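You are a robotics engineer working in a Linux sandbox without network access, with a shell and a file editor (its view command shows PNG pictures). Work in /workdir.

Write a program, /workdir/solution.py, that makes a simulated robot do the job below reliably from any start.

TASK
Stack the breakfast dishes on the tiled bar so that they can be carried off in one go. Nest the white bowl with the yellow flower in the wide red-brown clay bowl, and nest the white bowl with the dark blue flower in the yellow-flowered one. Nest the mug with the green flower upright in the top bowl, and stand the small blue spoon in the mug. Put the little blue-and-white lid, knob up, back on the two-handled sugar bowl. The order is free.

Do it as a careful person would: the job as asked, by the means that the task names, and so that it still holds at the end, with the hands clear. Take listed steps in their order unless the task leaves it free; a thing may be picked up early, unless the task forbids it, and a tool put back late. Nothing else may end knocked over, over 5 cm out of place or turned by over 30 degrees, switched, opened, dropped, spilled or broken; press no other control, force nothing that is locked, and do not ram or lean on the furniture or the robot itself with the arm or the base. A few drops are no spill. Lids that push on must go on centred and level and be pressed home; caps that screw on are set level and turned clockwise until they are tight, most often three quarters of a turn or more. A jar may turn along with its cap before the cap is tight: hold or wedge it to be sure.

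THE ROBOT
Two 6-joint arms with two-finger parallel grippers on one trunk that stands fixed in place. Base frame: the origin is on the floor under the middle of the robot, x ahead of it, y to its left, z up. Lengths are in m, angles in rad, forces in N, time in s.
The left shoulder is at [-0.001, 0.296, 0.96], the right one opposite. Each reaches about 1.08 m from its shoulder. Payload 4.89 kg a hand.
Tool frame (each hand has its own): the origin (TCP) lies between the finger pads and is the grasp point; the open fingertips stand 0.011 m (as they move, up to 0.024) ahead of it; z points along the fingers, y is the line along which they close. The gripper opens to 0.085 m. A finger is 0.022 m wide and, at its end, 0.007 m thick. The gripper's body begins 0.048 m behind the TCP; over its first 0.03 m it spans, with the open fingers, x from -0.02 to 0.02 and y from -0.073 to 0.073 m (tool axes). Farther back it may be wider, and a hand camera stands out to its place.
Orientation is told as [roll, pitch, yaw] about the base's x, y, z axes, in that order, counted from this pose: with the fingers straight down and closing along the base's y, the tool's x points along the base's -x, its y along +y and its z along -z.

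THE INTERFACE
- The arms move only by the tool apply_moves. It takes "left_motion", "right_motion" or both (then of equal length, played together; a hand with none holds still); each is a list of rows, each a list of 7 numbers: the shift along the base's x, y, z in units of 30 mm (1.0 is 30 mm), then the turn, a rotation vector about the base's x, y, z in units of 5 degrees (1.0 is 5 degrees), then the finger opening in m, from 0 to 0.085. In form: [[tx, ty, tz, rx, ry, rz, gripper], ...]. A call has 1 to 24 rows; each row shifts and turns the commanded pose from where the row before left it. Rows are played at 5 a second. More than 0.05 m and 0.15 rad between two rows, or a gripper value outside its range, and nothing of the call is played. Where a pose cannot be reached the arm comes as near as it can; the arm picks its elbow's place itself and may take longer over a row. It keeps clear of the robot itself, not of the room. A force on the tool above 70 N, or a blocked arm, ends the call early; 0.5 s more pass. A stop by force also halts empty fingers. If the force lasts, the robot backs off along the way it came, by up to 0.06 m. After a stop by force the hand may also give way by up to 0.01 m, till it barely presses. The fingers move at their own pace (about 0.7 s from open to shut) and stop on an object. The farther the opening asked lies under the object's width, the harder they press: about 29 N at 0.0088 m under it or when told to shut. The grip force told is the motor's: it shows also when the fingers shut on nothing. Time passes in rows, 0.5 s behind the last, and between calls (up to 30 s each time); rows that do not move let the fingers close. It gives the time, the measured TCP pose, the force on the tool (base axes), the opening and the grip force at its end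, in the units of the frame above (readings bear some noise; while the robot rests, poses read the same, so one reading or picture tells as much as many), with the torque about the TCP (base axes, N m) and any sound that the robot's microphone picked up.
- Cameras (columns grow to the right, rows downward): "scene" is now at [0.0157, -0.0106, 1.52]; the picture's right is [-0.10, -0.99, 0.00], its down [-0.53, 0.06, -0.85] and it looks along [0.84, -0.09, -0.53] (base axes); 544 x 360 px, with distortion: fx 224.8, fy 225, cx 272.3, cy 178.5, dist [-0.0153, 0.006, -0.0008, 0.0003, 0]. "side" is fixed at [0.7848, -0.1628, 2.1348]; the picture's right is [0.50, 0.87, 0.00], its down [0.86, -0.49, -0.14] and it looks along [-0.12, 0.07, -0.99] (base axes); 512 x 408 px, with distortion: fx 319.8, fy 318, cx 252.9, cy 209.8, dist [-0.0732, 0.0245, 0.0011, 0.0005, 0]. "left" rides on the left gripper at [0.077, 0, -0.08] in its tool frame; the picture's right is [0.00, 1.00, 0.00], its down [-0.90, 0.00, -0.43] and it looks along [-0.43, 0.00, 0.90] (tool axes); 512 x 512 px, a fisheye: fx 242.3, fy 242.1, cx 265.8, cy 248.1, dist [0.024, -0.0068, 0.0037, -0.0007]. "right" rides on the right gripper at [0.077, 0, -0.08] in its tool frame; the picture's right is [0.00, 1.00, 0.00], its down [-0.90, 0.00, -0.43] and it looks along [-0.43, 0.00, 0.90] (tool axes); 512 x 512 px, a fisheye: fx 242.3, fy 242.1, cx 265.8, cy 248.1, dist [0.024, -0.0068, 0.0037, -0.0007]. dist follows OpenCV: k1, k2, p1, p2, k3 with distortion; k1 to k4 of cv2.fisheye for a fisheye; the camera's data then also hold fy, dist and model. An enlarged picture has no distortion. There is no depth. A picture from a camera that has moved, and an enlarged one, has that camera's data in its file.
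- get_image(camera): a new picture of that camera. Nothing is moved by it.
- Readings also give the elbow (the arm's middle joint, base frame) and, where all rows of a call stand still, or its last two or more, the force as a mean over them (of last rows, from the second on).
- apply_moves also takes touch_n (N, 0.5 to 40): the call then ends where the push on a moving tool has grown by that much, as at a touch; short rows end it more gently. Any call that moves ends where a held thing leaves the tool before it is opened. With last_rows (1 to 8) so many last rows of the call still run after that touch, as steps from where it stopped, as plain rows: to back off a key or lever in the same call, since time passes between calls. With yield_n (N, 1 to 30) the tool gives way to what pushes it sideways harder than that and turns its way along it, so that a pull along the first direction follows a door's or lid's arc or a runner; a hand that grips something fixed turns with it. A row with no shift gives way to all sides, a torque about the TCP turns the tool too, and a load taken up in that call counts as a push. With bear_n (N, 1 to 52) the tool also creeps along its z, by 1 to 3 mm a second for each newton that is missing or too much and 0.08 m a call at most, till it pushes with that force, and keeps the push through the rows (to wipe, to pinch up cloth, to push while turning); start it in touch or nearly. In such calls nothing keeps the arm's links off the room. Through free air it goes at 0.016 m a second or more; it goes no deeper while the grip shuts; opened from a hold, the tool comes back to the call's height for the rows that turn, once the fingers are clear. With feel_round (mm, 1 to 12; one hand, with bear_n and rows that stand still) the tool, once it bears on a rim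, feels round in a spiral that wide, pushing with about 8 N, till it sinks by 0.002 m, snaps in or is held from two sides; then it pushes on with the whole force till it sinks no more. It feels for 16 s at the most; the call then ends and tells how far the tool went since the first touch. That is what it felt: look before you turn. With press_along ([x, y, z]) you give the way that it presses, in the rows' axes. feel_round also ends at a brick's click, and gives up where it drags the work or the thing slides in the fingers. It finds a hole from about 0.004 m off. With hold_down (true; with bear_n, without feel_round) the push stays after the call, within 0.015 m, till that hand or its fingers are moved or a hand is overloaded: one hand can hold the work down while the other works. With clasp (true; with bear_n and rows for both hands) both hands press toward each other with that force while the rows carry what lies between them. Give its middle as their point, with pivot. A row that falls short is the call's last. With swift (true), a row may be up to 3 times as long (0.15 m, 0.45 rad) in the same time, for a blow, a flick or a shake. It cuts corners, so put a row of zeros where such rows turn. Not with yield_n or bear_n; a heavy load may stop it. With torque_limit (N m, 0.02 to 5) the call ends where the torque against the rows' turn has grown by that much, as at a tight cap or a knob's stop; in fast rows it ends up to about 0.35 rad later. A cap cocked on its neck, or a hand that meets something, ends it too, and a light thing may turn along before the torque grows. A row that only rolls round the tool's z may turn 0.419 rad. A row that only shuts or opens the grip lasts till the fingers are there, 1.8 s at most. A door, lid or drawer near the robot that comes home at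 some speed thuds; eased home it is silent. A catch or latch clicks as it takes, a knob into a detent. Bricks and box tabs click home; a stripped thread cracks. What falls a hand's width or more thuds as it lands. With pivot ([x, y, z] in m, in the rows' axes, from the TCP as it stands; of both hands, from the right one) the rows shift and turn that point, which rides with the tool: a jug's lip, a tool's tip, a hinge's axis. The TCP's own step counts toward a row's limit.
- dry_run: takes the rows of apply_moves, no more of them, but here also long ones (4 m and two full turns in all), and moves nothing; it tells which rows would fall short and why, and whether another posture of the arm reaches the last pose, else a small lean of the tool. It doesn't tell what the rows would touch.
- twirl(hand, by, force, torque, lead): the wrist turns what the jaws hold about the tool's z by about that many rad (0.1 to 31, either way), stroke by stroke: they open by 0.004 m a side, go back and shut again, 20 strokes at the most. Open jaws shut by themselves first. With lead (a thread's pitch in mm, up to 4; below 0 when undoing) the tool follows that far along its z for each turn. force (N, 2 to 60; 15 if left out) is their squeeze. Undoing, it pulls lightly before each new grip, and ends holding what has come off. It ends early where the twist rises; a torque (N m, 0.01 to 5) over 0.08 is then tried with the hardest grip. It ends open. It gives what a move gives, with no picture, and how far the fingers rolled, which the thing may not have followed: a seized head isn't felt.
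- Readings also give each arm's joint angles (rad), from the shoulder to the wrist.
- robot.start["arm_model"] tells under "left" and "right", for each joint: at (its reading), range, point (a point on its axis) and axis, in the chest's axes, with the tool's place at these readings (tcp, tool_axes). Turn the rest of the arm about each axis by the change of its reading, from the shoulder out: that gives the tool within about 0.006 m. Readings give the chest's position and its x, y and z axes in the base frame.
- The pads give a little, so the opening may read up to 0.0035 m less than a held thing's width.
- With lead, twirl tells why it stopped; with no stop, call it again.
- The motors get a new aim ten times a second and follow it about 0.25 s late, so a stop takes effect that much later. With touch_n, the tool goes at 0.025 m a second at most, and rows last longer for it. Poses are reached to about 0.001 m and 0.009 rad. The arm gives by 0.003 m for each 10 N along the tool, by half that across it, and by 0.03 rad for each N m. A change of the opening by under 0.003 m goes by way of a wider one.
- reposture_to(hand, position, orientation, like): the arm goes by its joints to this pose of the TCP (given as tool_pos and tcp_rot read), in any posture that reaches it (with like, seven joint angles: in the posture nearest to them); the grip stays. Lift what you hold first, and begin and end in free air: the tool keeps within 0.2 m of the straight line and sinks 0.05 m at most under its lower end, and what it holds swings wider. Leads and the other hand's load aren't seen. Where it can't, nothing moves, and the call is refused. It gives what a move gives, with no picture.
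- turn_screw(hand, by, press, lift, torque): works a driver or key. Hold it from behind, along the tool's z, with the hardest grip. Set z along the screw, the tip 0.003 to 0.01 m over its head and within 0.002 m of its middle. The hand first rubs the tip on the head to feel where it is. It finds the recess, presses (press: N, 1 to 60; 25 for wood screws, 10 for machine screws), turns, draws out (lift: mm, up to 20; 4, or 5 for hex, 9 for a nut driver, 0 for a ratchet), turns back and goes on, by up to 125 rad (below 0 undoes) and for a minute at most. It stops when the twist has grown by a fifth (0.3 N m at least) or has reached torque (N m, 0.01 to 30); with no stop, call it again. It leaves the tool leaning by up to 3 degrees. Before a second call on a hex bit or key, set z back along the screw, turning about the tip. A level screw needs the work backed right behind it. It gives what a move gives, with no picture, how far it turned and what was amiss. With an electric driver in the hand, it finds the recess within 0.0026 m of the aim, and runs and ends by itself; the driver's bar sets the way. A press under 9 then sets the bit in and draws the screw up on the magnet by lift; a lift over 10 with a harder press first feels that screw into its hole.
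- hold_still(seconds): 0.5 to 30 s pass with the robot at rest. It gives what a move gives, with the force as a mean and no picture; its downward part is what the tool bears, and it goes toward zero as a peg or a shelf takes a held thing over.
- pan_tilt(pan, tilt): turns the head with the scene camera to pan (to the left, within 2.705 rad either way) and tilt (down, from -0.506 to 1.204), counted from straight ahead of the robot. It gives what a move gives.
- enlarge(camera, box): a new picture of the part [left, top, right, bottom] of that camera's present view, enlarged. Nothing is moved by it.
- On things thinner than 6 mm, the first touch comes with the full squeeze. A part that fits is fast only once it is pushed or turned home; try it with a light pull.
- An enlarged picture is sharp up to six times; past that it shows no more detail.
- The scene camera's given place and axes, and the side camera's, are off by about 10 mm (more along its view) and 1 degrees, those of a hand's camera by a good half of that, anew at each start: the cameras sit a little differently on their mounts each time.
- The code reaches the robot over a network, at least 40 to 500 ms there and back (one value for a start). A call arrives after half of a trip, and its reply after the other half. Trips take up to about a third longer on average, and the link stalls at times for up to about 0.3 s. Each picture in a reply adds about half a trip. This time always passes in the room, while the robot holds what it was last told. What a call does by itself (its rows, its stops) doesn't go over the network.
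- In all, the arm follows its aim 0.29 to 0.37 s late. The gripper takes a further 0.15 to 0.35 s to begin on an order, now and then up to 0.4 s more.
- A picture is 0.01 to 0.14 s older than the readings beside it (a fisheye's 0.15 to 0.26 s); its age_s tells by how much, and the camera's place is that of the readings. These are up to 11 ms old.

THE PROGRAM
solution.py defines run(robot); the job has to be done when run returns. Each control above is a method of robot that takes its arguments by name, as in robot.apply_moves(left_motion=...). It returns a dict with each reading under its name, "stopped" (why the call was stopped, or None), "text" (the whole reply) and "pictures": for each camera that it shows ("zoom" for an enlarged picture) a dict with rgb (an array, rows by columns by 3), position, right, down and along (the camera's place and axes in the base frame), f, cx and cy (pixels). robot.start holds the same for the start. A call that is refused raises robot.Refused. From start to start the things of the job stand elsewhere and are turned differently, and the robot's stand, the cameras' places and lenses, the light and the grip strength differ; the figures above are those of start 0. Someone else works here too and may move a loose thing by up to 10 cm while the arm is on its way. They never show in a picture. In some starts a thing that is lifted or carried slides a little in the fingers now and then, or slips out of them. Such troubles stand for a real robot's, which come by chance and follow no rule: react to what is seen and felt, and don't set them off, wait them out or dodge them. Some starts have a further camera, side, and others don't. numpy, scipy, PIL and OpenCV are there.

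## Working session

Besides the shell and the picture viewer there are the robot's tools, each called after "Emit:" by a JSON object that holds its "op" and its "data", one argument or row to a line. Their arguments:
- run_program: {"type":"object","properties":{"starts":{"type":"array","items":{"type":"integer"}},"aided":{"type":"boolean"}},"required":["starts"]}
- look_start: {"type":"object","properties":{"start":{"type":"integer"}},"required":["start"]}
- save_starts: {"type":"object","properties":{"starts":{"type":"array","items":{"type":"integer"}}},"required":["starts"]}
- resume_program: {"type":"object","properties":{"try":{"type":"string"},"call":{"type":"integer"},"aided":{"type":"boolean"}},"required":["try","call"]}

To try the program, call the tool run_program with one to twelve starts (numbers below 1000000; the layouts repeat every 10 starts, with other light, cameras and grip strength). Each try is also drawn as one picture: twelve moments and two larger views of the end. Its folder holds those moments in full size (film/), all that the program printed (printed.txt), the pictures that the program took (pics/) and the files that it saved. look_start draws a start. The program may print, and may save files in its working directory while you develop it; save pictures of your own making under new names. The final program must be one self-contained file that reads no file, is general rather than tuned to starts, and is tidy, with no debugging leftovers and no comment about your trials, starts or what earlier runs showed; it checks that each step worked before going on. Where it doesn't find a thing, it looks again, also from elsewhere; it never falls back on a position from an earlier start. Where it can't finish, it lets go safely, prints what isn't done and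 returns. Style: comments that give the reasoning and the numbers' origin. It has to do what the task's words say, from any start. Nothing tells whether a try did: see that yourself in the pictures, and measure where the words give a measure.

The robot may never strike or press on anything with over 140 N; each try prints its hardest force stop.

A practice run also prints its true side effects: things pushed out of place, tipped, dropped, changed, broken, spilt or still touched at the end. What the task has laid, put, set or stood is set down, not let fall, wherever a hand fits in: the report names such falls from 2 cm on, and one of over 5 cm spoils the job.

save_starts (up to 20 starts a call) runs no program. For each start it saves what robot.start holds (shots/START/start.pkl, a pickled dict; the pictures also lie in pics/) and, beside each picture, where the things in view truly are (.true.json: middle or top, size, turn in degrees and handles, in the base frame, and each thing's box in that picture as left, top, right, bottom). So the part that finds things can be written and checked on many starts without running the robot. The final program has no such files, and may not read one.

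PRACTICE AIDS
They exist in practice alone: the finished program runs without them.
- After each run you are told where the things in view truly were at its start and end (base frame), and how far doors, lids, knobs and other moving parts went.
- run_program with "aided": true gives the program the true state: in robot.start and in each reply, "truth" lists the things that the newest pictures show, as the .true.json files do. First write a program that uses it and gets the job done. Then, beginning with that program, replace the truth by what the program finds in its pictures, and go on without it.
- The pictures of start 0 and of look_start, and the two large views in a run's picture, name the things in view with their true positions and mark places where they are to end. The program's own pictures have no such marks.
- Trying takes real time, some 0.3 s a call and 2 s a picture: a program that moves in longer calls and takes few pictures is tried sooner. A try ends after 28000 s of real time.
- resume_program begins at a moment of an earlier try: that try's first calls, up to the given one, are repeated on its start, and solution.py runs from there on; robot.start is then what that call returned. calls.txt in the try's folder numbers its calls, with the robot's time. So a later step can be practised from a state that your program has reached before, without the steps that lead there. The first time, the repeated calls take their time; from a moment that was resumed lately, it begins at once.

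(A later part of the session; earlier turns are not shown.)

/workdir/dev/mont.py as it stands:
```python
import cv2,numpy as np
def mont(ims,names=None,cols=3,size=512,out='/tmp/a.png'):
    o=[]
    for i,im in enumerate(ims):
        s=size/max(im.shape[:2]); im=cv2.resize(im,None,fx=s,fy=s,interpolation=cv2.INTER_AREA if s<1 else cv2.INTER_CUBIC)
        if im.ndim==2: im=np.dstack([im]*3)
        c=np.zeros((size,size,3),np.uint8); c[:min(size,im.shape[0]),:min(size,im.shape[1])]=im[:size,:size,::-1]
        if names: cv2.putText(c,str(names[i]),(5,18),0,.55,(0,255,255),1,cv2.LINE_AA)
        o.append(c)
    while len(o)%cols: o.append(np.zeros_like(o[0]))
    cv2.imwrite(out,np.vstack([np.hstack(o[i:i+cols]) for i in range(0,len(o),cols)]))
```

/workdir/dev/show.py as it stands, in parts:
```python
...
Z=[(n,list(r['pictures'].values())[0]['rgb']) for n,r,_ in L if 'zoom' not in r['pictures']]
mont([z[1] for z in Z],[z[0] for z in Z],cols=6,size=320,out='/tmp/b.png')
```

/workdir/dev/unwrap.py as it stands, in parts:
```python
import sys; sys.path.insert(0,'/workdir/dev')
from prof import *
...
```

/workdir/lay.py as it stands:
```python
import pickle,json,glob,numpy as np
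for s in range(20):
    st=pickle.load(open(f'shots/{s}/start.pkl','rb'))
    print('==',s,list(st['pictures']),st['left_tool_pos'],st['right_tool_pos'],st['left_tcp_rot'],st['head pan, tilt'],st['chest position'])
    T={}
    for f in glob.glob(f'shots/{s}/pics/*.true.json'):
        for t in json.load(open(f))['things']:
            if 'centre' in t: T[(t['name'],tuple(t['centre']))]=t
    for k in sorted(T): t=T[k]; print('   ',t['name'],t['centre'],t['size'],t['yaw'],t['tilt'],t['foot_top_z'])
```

```bash
cd /workdir && cat solution.py && python lay.py && ls runs* tries* 2>/dev/null | head -30
```

```text
import numpy as np, cv2, pickle, time
from scipy.spatial.transform import Rotation as Rot
R0=np.diag([-1.,1.,-1.])
MIR=np.diag([1.,-1.,1.])
def pose(rep,h):
    return np.array(rep[h+'_tool_pos']), Rot.from_euler('xyz',rep[h+'_tcp_rot']).as_matrix()@R0
def orient(az,tilt=0,roll=0):
    return (Rot.from_euler('z',az)*Rot.from_euler('y',-tilt)*Rot.from_euler('z',roll)).as_matrix()@R0
def ik(h,p,R):
    p=np.array(p,float)
    if h=='left': p=MIR@p; R=MIR@R@MIR
    W=p-.242*R[:,2]-np.array([.06,-.42,.96])
    d=np.hypot(W[0],W[1])
    if d<.14: return None
    q1=np.arctan2(W[1],W[0])-np.arcsin(.134/d); rho=np.sqrt(d*d-.134**2)
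    M=Rot.from_euler('z',-q1).as_matrix()@R@R0
    phi,a,b=Rot.from_matrix(M).as_euler('YXZ')
    r=rho-.1*np.cos(phi); z=W[2]+.1*np.sin(phi)
    c=(r*r+z*z-.425**2-.392**2)/(2*.425*.392)
    if abs(c)>1: return None
    q4=np.arccos(c); q2=np.arctan2(r,z)-np.arctan2(.392*np.sin(q4),.425+.392*c)
    return np.array([q1,q2,0,q4,q2+q4-phi,np.pi/2-a,-b])
def project(pic,P):
    P=np.asarray(P,float)-pic['position']
    x=P@pic['right']; y=P@pic['down']; z=P@pic['along']
    m=pic.get('model'); 
    if m=='fisheye':
        r=np.hypot(x,y)+1e-12; t=np.arctan2(r,z); k=pic['dist']; t2=t*t
        s=t*(1+t2*(k[0]+t2*(k[1]+t2*(k[2]+t2*k[3]))))/r
        u,v=x*s,y*s
    else:
        z=np.maximum(z,1e-3); u,v=x/z,y/z
        if m=='radial':
            k=pic['dist']; r2=u*u+v*v; s=1+r2*(k[0]+r2*(k[1]+r2*k[4]))
            u,v=u*s+2*k[2]*u*v+k[3]*(r2+2*u*u), v*s+k[2]*(r2+2*v*v)+2*k[3]*u*v
    return np.stack([pic['f']*u+pic['cx'],pic.get('fy',pic['f'])*v+pic['cy']],-1)
class B:
    def __init__(s,robot):
        s.r=robot; s.rep=robot.start; s.g={'left':.085,'right':.085}; s.log=[]
    def go(s,h,p,R=None,g=None,step=.04,astep=.12,rest=0,**kw):
        p0,Rc=pose(s.rep,h)
        if R is None: R=Rc
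        if g is not None: s.g[h]=g
        q=ik(h,p,R)
        if q is None: print('UNREACHABLE',p); return None
        d=np.array(p)-p0; w=Rot.from_matrix(R@Rc.T).as_rotvec()
        n=int(max(1,np.ceil(np.linalg.norm(d)/step),np.ceil(np.linalg.norm(w)/astep)))
        rows=[list(d/n/.03)+list(np.degrees(w)/n/5)+[s.g[h]] for _ in range(n)]+[[0]*6+[s.g[h]]]*rest
        for i in range(0,len(rows),24):
            s.rep=s.r.apply_moves(**{h+'_motion':[[float(x) for x in r] for r in rows[i:i+24]]},**kw)
            if s.rep['stopped']: print('STOP',s.rep['stopped']); break
        p1,R1=pose(s.rep,h)
        print('go',h,np.round(p,4),'err',np.round(p1-p,4),np.round(Rot.from_matrix(R@R1.T).as_rotvec(),4),'t',s.rep['time'],'F',s.rep[h+'_force'],s.rep.get(h+'_mean force'),s.rep[h+'_ft_torque'],'w',s.rep[h+'_grip_width'],s.rep[h+'_finger_force'],'q',np.round(q,2))
        return s.rep
    def keep(s,name,rep):
        s.log.append((name,rep,s.rep)); pickle.dump(s.log,open('log.pkl','wb'))
    def shot(s,name,cam):
        r=s.r.get_image(camera=cam); s.keep(name,r); return r['pictures'][cam]
    def zoom(s,name,cam,pic,P,rad):
        P=np.array(P); c=project(pic,P); dist=np.linalg.norm(P-pic['position']); k=max(43,pic['f']*rad/dist*1.15)
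        H,W=pic['rgb'].shape[:2]
        box=[int(max(0,c[0]-k)),int(max(0,c[1]-k)),int(min(W,c[0]+k)),int(min(H,c[1]+k))]
        r=s.r.enlarge(camera=cam,box=box); s.keep(name,r); return r['pictures']['zoom']
def run(robot):
    b=B(robot)
    M=np.array([.487,.209,.94]);S=np.array([.664,.338,.94])
    up=np.array([0,0,1.]); sc=robot.start['pictures']['scene']
    def see(name,P,rad=.13,cam=None):
        b.zoom(name,'scene',sc,P,rad)
        T=[t for t in b.log[-1][1]['truth'] if 'centre' in t and 'spoon' in t['name']]
        print(name,T)
        if cam: b.shot(name+'h',cam)
        return T
    b.go('right',[.4,-.45,1.25],orient(0))
    az=np.radians(-129); u=np.array([np.cos(az),np.sin(az),0]); g=S-.052*u
    b.go('left',g+.25*up,orient(.5),g=.022)
    for k,(beta,dz) in enumerate([(0,0.0),(0,-.001),(0,.0006),(15,0)]):
        R=orient(az+np.pi,-np.radians(beta)); 
        low=g-.0235*R[:,2]+(.011*R[:,0] if beta else 0)
        b.go('left',low+.02*up,R,g=.022,rest=2); see(f'{k}open',S,.1,'left')
        b.go('left',low-.01*up,R,step=.002,touch_n=2); p3=pose(b.rep,'left')[0]; print('dz',p3-low)
        b.go('left',p3+dz*up,R,rest=3); b.go('left',p3+dz*up,R,g=0,rest=4); see(f'{k}shut',g,.05,'left')
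        b.go('left',low+.03*up,R,step=.005,rest=3); see(f'{k}lift',S,.1,'left')
        if k==3:
            break
        b.go('left',p3+.001*up,R,step=.005,rest=2); b.go('left',p3+.001*up,R,g=.022,rest=3)
    b.go('left',g+.25*up,R,step=.02)
    lam=np.radians(25); R2=orient(-.6,np.pi/2-lam-np.radians(beta)); f=np.array([np.cos(-.6),np.sin(-.6),0])
    d=R2@R.T@u; tip=R2@R.T@(S+.0705*u+.002*up-p3); print(d,tip)
    p=M-.02*f+.005*up-tip
    b.go('left',p+.12*up,R2,step=.02,astep=.08,rest=3); see('over',M+.12*up,.15,'left')
    b.go('left',p+.02*up,R2,step=.02,rest=3); see('in',M+.08*up,.12,'left')
    b.go('left',p-.01*up,R2,step=.002,touch_n=1.5); see('touch',M+.08*up,.12,'left'); p3=pose(b.rep,'left')[0]; print('dz',p3-p)
    b.go('left',p3,R2,g=.03,rest=3); see('rel',M+.08*up,.12,'left')
    b.go('left',p3-.04*R2[:,2]+.03*up,R2,step=.015); see('done',M+.08*up,.12,'left')
    b.zoom('grip','scene',sc,pose(b.rep,'left')[0]-.08*R2[:,2],.13)
    b.zoom('grip2','side',robot.start['pictures']['side'],pose(b.rep,'left')[0]-.08*R2[:,2],.13)
== 0 ['scene', 'right', 'left', 'side'] [0.3702, 0.1157, 1.3035] [0.3342, -0.1972, 1.3077] [0.0, 0.0, 0.0] [-0.103, 0.564] [0.0001, -0.0001, 0.96]
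    clay bowl [0.598, -0.053, 0.965] [0.19, 0.19, 0.05] 18.0 0 [0.94, 0.99]
    enamel spoon [0.664, 0.338, 0.942] [0.141, 0.028, 0.004] -129.0 0 [0.94, 0.944]
    sugar bowl [0.922, 0.153, 0.985] [0.163, 0.116, 0.09] -34.0 0 [0.94, 1.03]
    sugar bowl lid [0.94, -0.026, 0.974] [0.096, 0.096, 0.068] -15.0 0 [0.94, 1.008]
    talavera bowl [0.583, -0.306, 0.969] [0.16, 0.16, 0.058] 35.0 0 [0.94, 0.998]
    talavera bowl [0.972, -0.276, 0.969] [0.16, 0.16, 0.058] -37.0 0 [0.94, 0.998]
    talavera mug [0.47, 0.207, 0.986] [0.115, 0.076, 0.092] -172.0 0 [0.94, 1.032]
== 1 ['scene', 'right', 'left', 'side'] [0.3756, 0.0972, 1.2526] [0.4374, -0.1841, 1.2418] [0.0, 0.0, 0.0] [0.04, 0.829] [0.0, 0.0001, 0.9601]
    clay bowl [0.543, -0.029, 0.965] [0.19, 0.19, 0.05] 17.0 0 [0.94, 0.99]
    enamel spoon [0.552, 0.242, 0.942] [0.141, 0.028, 0.004] 83.0 0 [0.94, 0.944]
    sugar bowl [0.994, 0.22, 0.985] [0.163, 0.116, 0.09] 90.0 0 [0.94, 1.03]
    sugar bowl lid [0.905, -0.069, 0.974] [0.096, 0.096, 0.068] -66.0 0 [0.94, 1.008]
    talavera bowl [0.514, -0.31, 0.969] [0.16, 0.16, 0.058] 178.0 0 [0.94, 0.998]
    talavera bowl [0.923, -0.308, 0.969] [0.16, 0.16, 0.058] -117.0 0 [0.94, 0.998]
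    talavera mug [0.659, 0.198, 0.986] [0.115, 0.076, 0.092] 26.0 0 [0.94, 1.032]
== 2 ['scene', 'right', 'left', 'side'] [0.4237, 0.3673, 1.2534] [0.3855, -0.0449, 1.2785] [0.0, 0.0, 0.0] [0.229, 0.764] [-0.0001, -0.0, 0.9601]
    clay bowl [0.464, 0.099, 0.965] [0.19, 0.19, 0.05] 0.0 0 [0.94, 0.99]
    enamel spoon [0.507, 0.696, 0.942] [0.141, 0.028, 0.004] 114.0 0 [0.94, 0.944]
    sugar bowl [0.973, 0.247, 0.985] [0.163, 0.116, 0.09] 85.0 0 [0.94, 1.03]
    sugar bowl lid [0.733, 0.017, 0.974] [0.096, 0.096, 0.068] 123.0 0 [0.94, 1.008]
    talavera bowl [0.507, -0.23, 0.969] [0.16, 0.16, 0.058] -59.0 0 [0.94, 0.998]
    talavera bowl [0.962, -0.083, 0.969] [0.16, 0.16, 0.058] -95.0 0 [0.94, 0.998]
    talavera mug [0.464, 0.529, 0.986] [0.115, 0.076, 0.092] 123.0 0 [0.94, 1.032]
== 3 ['scene', 'right', 'left', 'side'] [0.4412, 0.174, 1.2538] [0.3331, -0.1985, 1.3144] [0.0, 0.0, 0.0] [0.077, 0.702] [0.0, -0.0001, 0.9602]
    enamel spoon [0.588, 0.431, 0.942] [0.141, 0.028, 0.004] 176.0 0 [0.94, 0.944]
    sugar bowl [0.973, 0.194, 0.985] [0.163, 0.116, 0.09] 167.0 0 [0.94, 1.03]
    sugar bowl lid [0.931, -0.096, 0.974] [0.096, 0.096, 0.068] -102.0 0 [0.94, 1.008]
    talavera bowl [0.625, -0.32, 0.969] [0.16, 0.16, 0.058] -5.0 0 [0.94, 0.998]
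    talavera bowl [1.04, -0.299, 0.969] [0.16, 0.16, 0.058] 51.0 0 [0.94, 0.998]
    talavera mug [0.688, 0.18, 0.986] [0.115, 0.076, 0.092] -45.0 0 [0.94, 1.032]
== 4 ['scene', 'right', 'left', 'side'] [0.5096, 0.2339, 1.2304] [0.3691, -0.119, 1.3161] [0.0, 0.0, 0.0] [0.157, 0.777] [0.0003, 0.0, 0.9603]
    ceramic elephant [0.722, 0.553, 1.041] [0.317, 0.117, 0.202] -66.0 0 [0.94, 1.142]
    clay bowl [0.506, -0.02, 0.965] [0.19, 0.19, 0.05] -90.0 0 [0.94, 0.99]
    enamel spoon [0.523, 0.51, 0.942] [0.141, 0.028, 0.004] -76.0 0 [0.94, 0.944]
    sugar bowl [0.897, 0.159, 0.985] [0.163, 0.116, 0.09] -142.0 0 [0.94, 1.03]
    sugar bowl lid [0.804, -0.005, 0.974] [0.096, 0.096, 0.068] -98.0 0 [0.94, 1.008]
    talavera bowl [0.533, -0.268, 0.969] [0.16, 0.16, 0.058] -125.0 0 [0.94, 0.998]
    talavera bowl [0.839, -0.201, 0.969] [0.16, 0.16, 0.058] 94.0 0 [0.94, 0.998]
    talavera mug [0.563, 0.283, 0.986] [0.115, 0.076, 0.092] 35.0 0 [0.94, 1.032]
== 5 ['scene', 'right', 'left', 'side'] [0.4453, 0.1639, 1.254] [0.3537, -0.1597, 1.3083] [0.0, 0.0, 0.0] [-0.023, 0.661] [0.0001, -0.0001, 0.96]
    clay bowl [0.588, -0.115, 0.965] [0.19, 0.19, 0.05] -105.0 0 [0.94, 0.99]
    enamel spoon [0.632, 0.292, 0.942] [0.141, 0.028, 0.004] -135.0 0 [0.94, 0.944]
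    sugar bowl [0.936, 0.116, 0.985] [0.163, 0.116, 0.09] -51.0 0 [0.94, 1.03]
    sugar bowl lid [0.851, -0.161, 0.974] [0.096, 0.096, 0.068] 122.0 0 [0.94, 1.008]
    talavera bowl [0.638, -0.335, 0.969] [0.16, 0.16, 0.058] 97.0 0 [0.94, 0.998]
    talavera bowl [0.958, -0.366, 0.969] [0.16, 0.16, 0.058] -159.0 0 [0.94, 0.998]
    talavera mug [0.447, 0.32, 0.986] [0.115, 0.076, 0.092] -169.0 0 [0.94, 1.032]
== 6 ['scene', 'right', 'left', 'side'] [0.4422, 0.1718, 1.2601] [0.4209, -0.2183, 1.2799] [0.0, 0.0, 0.0] [-0.14, 0.642] [0.0001, -0.0001, 0.96]
    clay bowl [0.563, -0.023, 0.965] [0.19, 0.19, 0.05] -4.0 0 [0.94, 0.99]
    enamel spoon [0.63, 0.297, 0.942] [0.141, 0.028, 0.004] -88.0 0 [0.94, 0.944]
    sugar bowl [0.97, 0.138, 0.985] [0.163, 0.116, 0.09] 97.0 0 [0.94, 1.03]
    sugar bowl lid [0.827, -0.002, 0.974] [0.096, 0.096, 0.068] 171.0 0 [0.94, 1.008]
    talavera bowl [0.614, -0.274, 0.969] [0.16, 0.16, 0.058] -98.0 0 [0.94, 0.998]
    talavera bowl [0.819, -0.217, 0.969] [0.16, 0.16, 0.058] 13.0 0 [0.94, 0.998]
    talavera mug [0.473, 0.281, 0.986] [0.115, 0.076, 0.092] 152.0 0 [0.94, 1.032]
== 7 ['scene', 'right', 'left', 'side'] [0.4269, 0.2063, 1.2775] [0.4157, -0.2276, 1.2748] [0.0, 0.0, 0.0] [0.089, 0.717] [0.0001, 0.0, 0.96]
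    clay bowl [0.514, -0.092, 0.965] [0.19, 0.19, 0.05] 80.0 0 [0.94, 0.99]
    enamel spoon [0.47, 0.499, 0.942] [0.141, 0.028, 0.004] 42.0 0 [0.94, 0.944]
    sugar bowl [0.949, 0.131, 0.985] [0.163, 0.116, 0.09] 173.0 0 [0.94, 1.03]
    sugar bowl lid [0.894, -0.052, 0.974] [0.096, 0.096, 0.068] 11.0 0 [0.94, 1.008]
    talavera bowl [0.614, -0.355, 0.969] [0.16, 0.16, 0.058] -128.0 0 [0.94, 0.998]
    talavera bowl [0.907, -0.256, 0.969] [0.16, 0.16, 0.058] -47.0 0 [0.94, 0.998]
    talavera mug [0.465, 0.274, 0.986] [0.115, 0.076, 0.092] 98.0 0 [0.94, 1.032]
== 8 ['scene', 'right', 'left', 'side'] [0.3802, 0.0773, 1.2832] [0.5183, -0.3438, 1.2154] [0.0, 0.0, 0.0] [-0.059, 0.611] [0.0001, -0.0, 0.9602]
    clay bowl [0.445, -0.089, 0.965] [0.19, 0.19, 0.05] 91.0 0 [0.94, 0.99]
    enamel spoon [0.553, 0.155, 0.942] [0.141, 0.028, 0.004] -121.0 0 [0.94, 0.944]
    sugar bowl [0.962, 0.261, 0.985] [0.163, 0.116, 0.09] 179.0 0 [0.94, 1.03]
    sugar bowl lid [0.679, -0.108, 0.974] [0.096, 0.096, 0.068] 133.0 0 [0.94, 1.008]
    talavera bowl [0.539, -0.295, 0.969] [0.16, 0.16, 0.058] -12.0 0 [0.94, 0.998]
    talavera bowl [0.792, -0.294, 0.969] [0.16, 0.16, 0.058] -16.0 0 [0.94, 0.998]
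    talavera mug [0.426, 0.112, 0.986] [0.115, 0.076, 0.092] 97.0 0 [0.94, 1.032]
== 9 ['scene', 'right', 'left', 'side'] [0.4442, 0.1662, 1.2219] [0.495, -0.2628, 1.2478] [0.0, 0.0, 0.0] [0.065, 0.712] [0.0, 0.0002, 0.9599]
    ceramic elephant [0.726, 0.453, 1.041] [0.317, 0.117, 0.202] -66.0 0 [0.94, 1.142]
    clay bowl [0.464, -0.113, 0.965] [0.19, 0.19, 0.05] -88.0 0 [0.94, 0.99]
    enamel spoon [0.415, 0.508, 0.942] [0.141, 0.028, 0.004] -55.0 0 [0.94, 0.944]
    sugar bowl [0.816, 0.162, 0.985] [0.163, 0.116, 0.09] 40.0 0 [0.94, 1.03]
    sugar bowl lid [0.833, -0.103, 0.974] [0.096, 0.096, 0.068] 106.0 0 [0.94, 1.008]
    talavera bowl [0.5, -0.34, 0.969] [0.16, 0.16, 0.058] 75.0 0 [0.94, 0.998]
    talavera bowl [0.965, -0.309, 0.969] [0.16, 0.16, 0.058] -40.0 0 [0.94, 0.998]
    talavera mug [0.541, 0.131, 0.986] [0.115, 0.076, 0.092] -94.0 0 [0.94, 1.032]
== 10 ['scene', 'right', 'left', 'side'] [0.3613, 0.1414, 1.291] [0.4292, -0.2013, 1.2624] [0.0, 0.0, 0.0] [-0.007, 0.757] [0.0002, 0.0001, 0.9601]
    clay bowl [0.598, -0.053, 0.965] [0.19, 0.19, 0.05] 18.0 0 [0.94, 0.99]
    enamel spoon [0.664, 0.338, 0.942] [0.141, 0.028, 0.004] -129.0 0 [0.94, 0.944]
    sugar bowl [0.922, 0.153, 0.985] [0.163, 0.116, 0.09] -34.0 0 [0.94, 1.03]
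    sugar bowl lid [0.94, -0.026, 0.974] [0.096, 0.096, 0.068] -15.0 0 [0.94, 1.008]
    talavera bowl [0.583, -0.306, 0.969] [0.16, 0.16, 0.058] 35.0 0 [0.94, 0.998]
    talavera bowl [0.972, -0.276, 0.969] [0.16, 0.16, 0.058] -37.0 0 [0.94, 0.998]
    talavera mug [0.47, 0.206, 0.986] [0.115, 0.076, 0.092] -172.0 0 [0.94, 1.032]
== 11 ['scene', 'right', 'left', 'side'] [0.516, 0.2192, 1.2155] [0.4792, -0.291, 1.2196] [0.0, 0.0, 0.0] [-0.216, 0.541] [0.0, 0.0, 0.96]
    clay bowl [0.543, -0.029, 0.965] [0.19, 0.19, 0.05] 17.0 0 [0.94, 0.99]
    enamel spoon [0.552, 0.242, 0.942] [0.141, 0.028, 0.004] 83.0 0 [0.94, 0.944]
    sugar bowl [0.994, 0.22, 0.985] [0.163, 0.116, 0.09] 90.0 0 [0.94, 1.03]
    sugar bowl lid [0.905, -0.069, 0.974] [0.096, 0.096, 0.068] -66.0 0 [0.94, 1.008]
    talavera bowl [0.514, -0.31, 0.969] [0.16, 0.16, 0.058] 178.0 0 [0.94, 0.998]
    talavera bowl [0.923, -0.308, 0.969] [0.16, 0.16, 0.058] -117.0 0 [0.94, 0.998]
    talavera mug [0.659, 0.198, 0.986] [0.115, 0.076, 0.092] 26.0 0 [0.94, 1.032]
== 12 ['scene', 'right', 'left', 'side'] [0.3861, 0.2756, 1.3118] [0.3844, -0.0536, 1.223] [0.0, 0.0, 0.0] [0.269, 0.637] [-0.0, 0.0002, 0.96]
    clay bowl [0.464, 0.099, 0.965] [0.19, 0.19, 0.05] 0.0 0 [0.94, 0.99]
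    enamel spoon [0.507, 0.696, 0.942] [0.141, 0.028, 0.004] 114.0 0 [0.94, 0.944]
    sugar bowl [0.973, 0.247, 0.985] [0.163, 0.116, 0.09] 85.0 0 [0.94, 1.03]
    sugar bowl lid [0.733, 0.017, 0.974] [0.096, 0.096, 0.068] 123.0 0 [0.94, 1.008]
    talavera bowl [0.507, -0.23, 0.969] [0.16, 0.16, 0.058] -59.0 0 [0.94, 0.998]
    talavera bowl [0.962, -0.083, 0.969] [0.16, 0.16, 0.058] -95.0 0 [0.94, 0.998]
    talavera mug [0.464, 0.529, 0.986] [0.115, 0.076, 0.092] 123.0 0 [0.94, 1.032]
== 13 ['scene', 'right', 'left', 'side'] [0.3553, 0.156, 1.3158] [0.339, -0.189, 1.2972] [0.0, 0.0, 0.0] [-0.031, 0.572] [0.0, -0.0002, 0.9599]
    enamel spoon [0.588, 0.431, 0.942] [0.141, 0.028, 0.004] 176.0 0 [0.94, 0.944]
    sugar bowl [0.973, 0.194, 0.985] [0.163, 0.116, 0.09] 167.0 0 [0.94, 1.03]
    sugar bowl lid [0.931, -0.096, 0.974] [0.096, 0.096, 0.068] -102.0 0 [0.94, 1.008]
    talavera bowl [0.625, -0.32, 0.969] [0.16, 0.16, 0.058] -5.0 0 [0.94, 0.998]
    talavera bowl [1.04, -0.299, 0.969] [0.16, 0.16, 0.058] 51.0 0 [0.94, 0.998]
    talavera mug [0.688, 0.18, 0.986] [0.115, 0.076, 0.092] -45.0 0 [0.94, 1.032]
== 14 ['scene', 'right', 'left', 'side'] [0.4403, 0.1757, 1.2496] [0.364, -0.1339, 1.2567] [0.0, 0.0, 0.0] [-0.002, 0.78] [0.0002, -0.0001, 0.9599]
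    clay bowl [0.506, -0.02, 0.965] [0.19, 0.19, 0.05] -90.0 0 [0.94, 0.99]
    enamel spoon [0.523, 0.51, 0.942] [0.141, 0.028, 0.004] -76.0 0 [0.94, 0.944]
    sugar bowl [0.897, 0.159, 0.985] [0.163, 0.116, 0.09] -142.0 0 [0.94, 1.03]
    sugar bowl lid [0.804, -0.005, 0.974] [0.096, 0.096, 0.068] -98.0 0 [0.94, 1.008]
    talavera bowl [0.533, -0.268, 0.969] [0.16, 0.16, 0.058] -125.0 0 [0.94, 0.998]
    talavera bowl [0.839, -0.201, 0.969] [0.16, 0.16, 0.058] 94.0 0 [0.94, 0.998]
    talavera mug [0.563, 0.283, 0.986] [0.115, 0.076, 0.092] 35.0 0 [0.94, 1.032]
== 15 ['scene', 'right', 'left', 'side'] [0.3758, 0.0973, 1.2853] [0.4848, -0.2814, 1.2385] [0.0, 0.0, 0.0] [-0.03, 0.627] [0.0001, -0.0001, 0.96]
    clay bowl [0.588, -0.115, 0.965] [0.19, 0.19, 0.05] -105.0 0 [0.94, 0.99]
    enamel spoon [0.632, 0.292, 0.942] [0.141, 0.028, 0.004] -136.0 0 [0.94, 0.944]
    sugar bowl [0.936, 0.116, 0.985] [0.163, 0.116, 0.09] -51.0 0 [0.94, 1.03]
    sugar bowl lid [0.851, -0.161, 0.974] [0.096, 0.096, 0.068] 122.0 0 [0.94, 1.008]
    talavera bowl [0.638, -0.335, 0.969] [0.16, 0.16, 0.058] 97.0 0 [0.94, 0.998]
    talavera bowl [0.958, -0.366, 0.969] [0.16, 0.16, 0.058] -159.0 0 [0.94, 0.998]
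    talavera mug [0.447, 0.32, 0.986] [0.115, 0.076, 0.092] -169.0 0 [0.94, 1.032]
== 16 ['scene', 'right', 'left', 'side'] [0.506, 0.2416, 1.2231] [0.3484, -0.1713, 1.2926] [0.0, 0.0, 0.0] [0.033, 0.586] [0.0001, -0.0, 0.9599]
    ceramic elephant [0.811, 0.503, 1.041] [0.317, 0.117, 0.202] -66.0 0 [0.94, 1.142]
    clay bowl [0.563, -0.023, 0.965] [0.19, 0.19, 0.05] -4.0 0 [0.94, 0.99]
    enamel spoon [0.63, 0.297, 0.942] [0.141, 0.028, 0.004] -88.0 0 [0.94, 0.944]
    sugar bowl [0.97, 0.138, 0.985] [0.163, 0.116, 0.09] 97.0 0 [0.94, 1.03]
    sugar bowl lid [0.827, -0.002, 0.974] [0.096, 0.096, 0.068] 171.0 0 [0.94, 1.008]
    talavera bowl [0.614, -0.274, 0.969] [0.16, 0.16, 0.058] -98.0 0 [0.94, 0.998]
    talavera bowl [0.819, -0.217, 0.969] [0.16, 0.16, 0.058] 13.0 0 [0.94, 0.998]
    talavera mug [0.473, 0.281, 0.986] [0.115, 0.076, 0.092] 152.0 0 [0.94, 1.032]
== 17 ['scene', 'right', 'left', 'side'] [0.4369, 0.185, 1.256] [0.4431, -0.1679, 1.2523] [0.0, 0.0, 0.0] [0.065, 0.749] [-0.0002, -0.0001, 0.96]
    clay bowl [0.514, -0.092, 0.965] [0.19, 0.19, 0.05] 80.0 0 [0.94, 0.99]
    enamel spoon [0.47, 0.499, 0.942] [0.141, 0.028, 0.004] 42.0 0 [0.94, 0.944]
    sugar bowl [0.949, 0.131, 0.985] [0.163, 0.116, 0.09] 173.0 0 [0.94, 1.03]
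    sugar bowl lid [0.894, -0.052, 0.974] [0.096, 0.096, 0.068] 11.0 0 [0.94, 1.008]
    talavera bowl [0.614, -0.355, 0.969] [0.16, 0.16, 0.058] -128.0 0 [0.94, 0.998]
    talavera bowl [0.907, -0.256, 0.969] [0.16, 0.16, 0.058] -47.0 0 [0.94, 0.998]
    talavera mug [0.465, 0.274, 0.986] [0.115, 0.076, 0.092] 98.0 0 [0.94, 1.032]
== 18 ['scene', 'right', 'left', 'side'] [0.3816, 0.0704, 1.24] [0.3497, -0.1683, 1.28] [0.0, 0.0, 0.0] [0.061, 0.757] [-0.0, -0.0001, 0.9599]
    clay bowl [0.445, -0.089, 0.965] [0.19, 0.19, 0.05] 91.0 0 [0.94, 0.99]
    enamel spoon [0.553, 0.155, 0.942] [0.141, 0.028, 0.004] -121.0 0 [0.94, 0.944]
    sugar bowl [0.962, 0.261, 0.985] [0.163, 0.116, 0.09] 179.0 0 [0.94, 1.03]
    sugar bowl lid [0.679, -0.108, 0.974] [0.096, 0.096, 0.068] 133.0 0 [0.94, 1.008]
    talavera bowl [0.539, -0.295, 0.969] [0.16, 0.16, 0.058] -12.0 0 [0.94, 0.998]
    talavera bowl [0.792, -0.294, 0.969] [0.16, 0.16, 0.058] -16.0 0 [0.94, 0.998]
    talavera mug [0.426, 0.112, 0.986] [0.115, 0.076, 0.092] 97.0 0 [0.94, 1.032]
== 19 ['scene', 'right', 'left', 'side'] [0.453, 0.1401, 1.2196] [0.3488, -0.1702, 1.303] [0.0, 0.0, 0.0] [0.059, 0.75] [-0.0, -0.0001, 0.9601]
    ceramic elephant [0.726, 0.453, 1.041] [0.317, 0.117, 0.202] -66.0 0 [0.94, 1.142]
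    clay bowl [0.464, -0.113, 0.965] [0.19, 0.19, 0.05] -88.0 0 [0.94, 0.99]
    enamel spoon [0.415, 0.508, 0.942] [0.141, 0.028, 0.004] -55.0 0 [0.94, 0.944]
    sugar bowl [0.816, 0.162, 0.985] [0.163, 0.116, 0.09] 40.0 0 [0.94, 1.03]
    sugar bowl lid [0.833, -0.103, 0.974] [0.096, 0.096, 0.068] 106.0 0 [0.94, 1.008]
    talavera bowl [0.5, -0.34, 0.969] [0.16, 0.16, 0.058] 75.0 0 [0.94, 0.998]
    talavera bowl [0.965, -0.309, 0.969] [0.16, 0.16, 0.058] -40.0 0 [0.94, 0.998]
    talavera mug [0.541, 0.131, 0.986] [0.115, 0.076, 0.092] -94.0 0 [0.94, 1.032]
runs:
002_start0
003_start0
004_start0
005_start0
```

```bash
cd /workdir && cat > /tmp/v.py <<'E'
import sys; sys.path.insert(0,'/workdir/dev')
from lib0 import *; from mont import *
ims=[];nm=[]
for s in range(10):
    st=pickle.load(open(f'shots/{s}/start.pkl','rb'))
    ims.append(st['pictures']['scene']['rgb']); nm.append(s)
o=[cv2.putText(im[:,:,::-1].copy(),str(n),(5,18),0,.6,(0,255,255),1) for im,n in zip(ims,nm)]
o+= [o[0]*0]*2
cv2.imwrite('/tmp/a.png',np.vstack([np.hstack(o[i:i+3]) for i in range(0,12,3)]))
ims=[];nm=[]
for s in (2,4,8,9):
    st=pickle.load(open(f'shots/{s}/start.pkl','rb'))
    for c in('left','right','side'): ims.append(st['pictures'][c]['rgb']); nm.append(f'{s}{c}')
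mont(ims,nm,cols=3,size=450,out='/tmp/b.png')
E
python /tmp/v.py; ls runs/005_start0; cat runs/005_start0/calls.txt | head -20
```

```text
calls.txt
film
film.png
log.pkl
pics
printed.txt
solution.py
1 2.2 s apply_moves
2 5.1 s apply_moves
3 7.4 s apply_moves
4 7.5 s enlarge
5 7.6 s get_image
6 10.6 s apply_moves
7 12.1 s apply_moves
8 13.9 s apply_moves
9 13.9 s enlarge
10 14.1 s get_image
11 16.6 s apply_moves
12 16.7 s enlarge
13 16.8 s get_image
14 19.2 s apply_moves
15 20.8 s apply_moves
16 22.1 s apply_moves
17 22.2 s enlarge
18 22.3 s get_image
19 25.6 s apply_moves
20 27.1 s apply_moves
```

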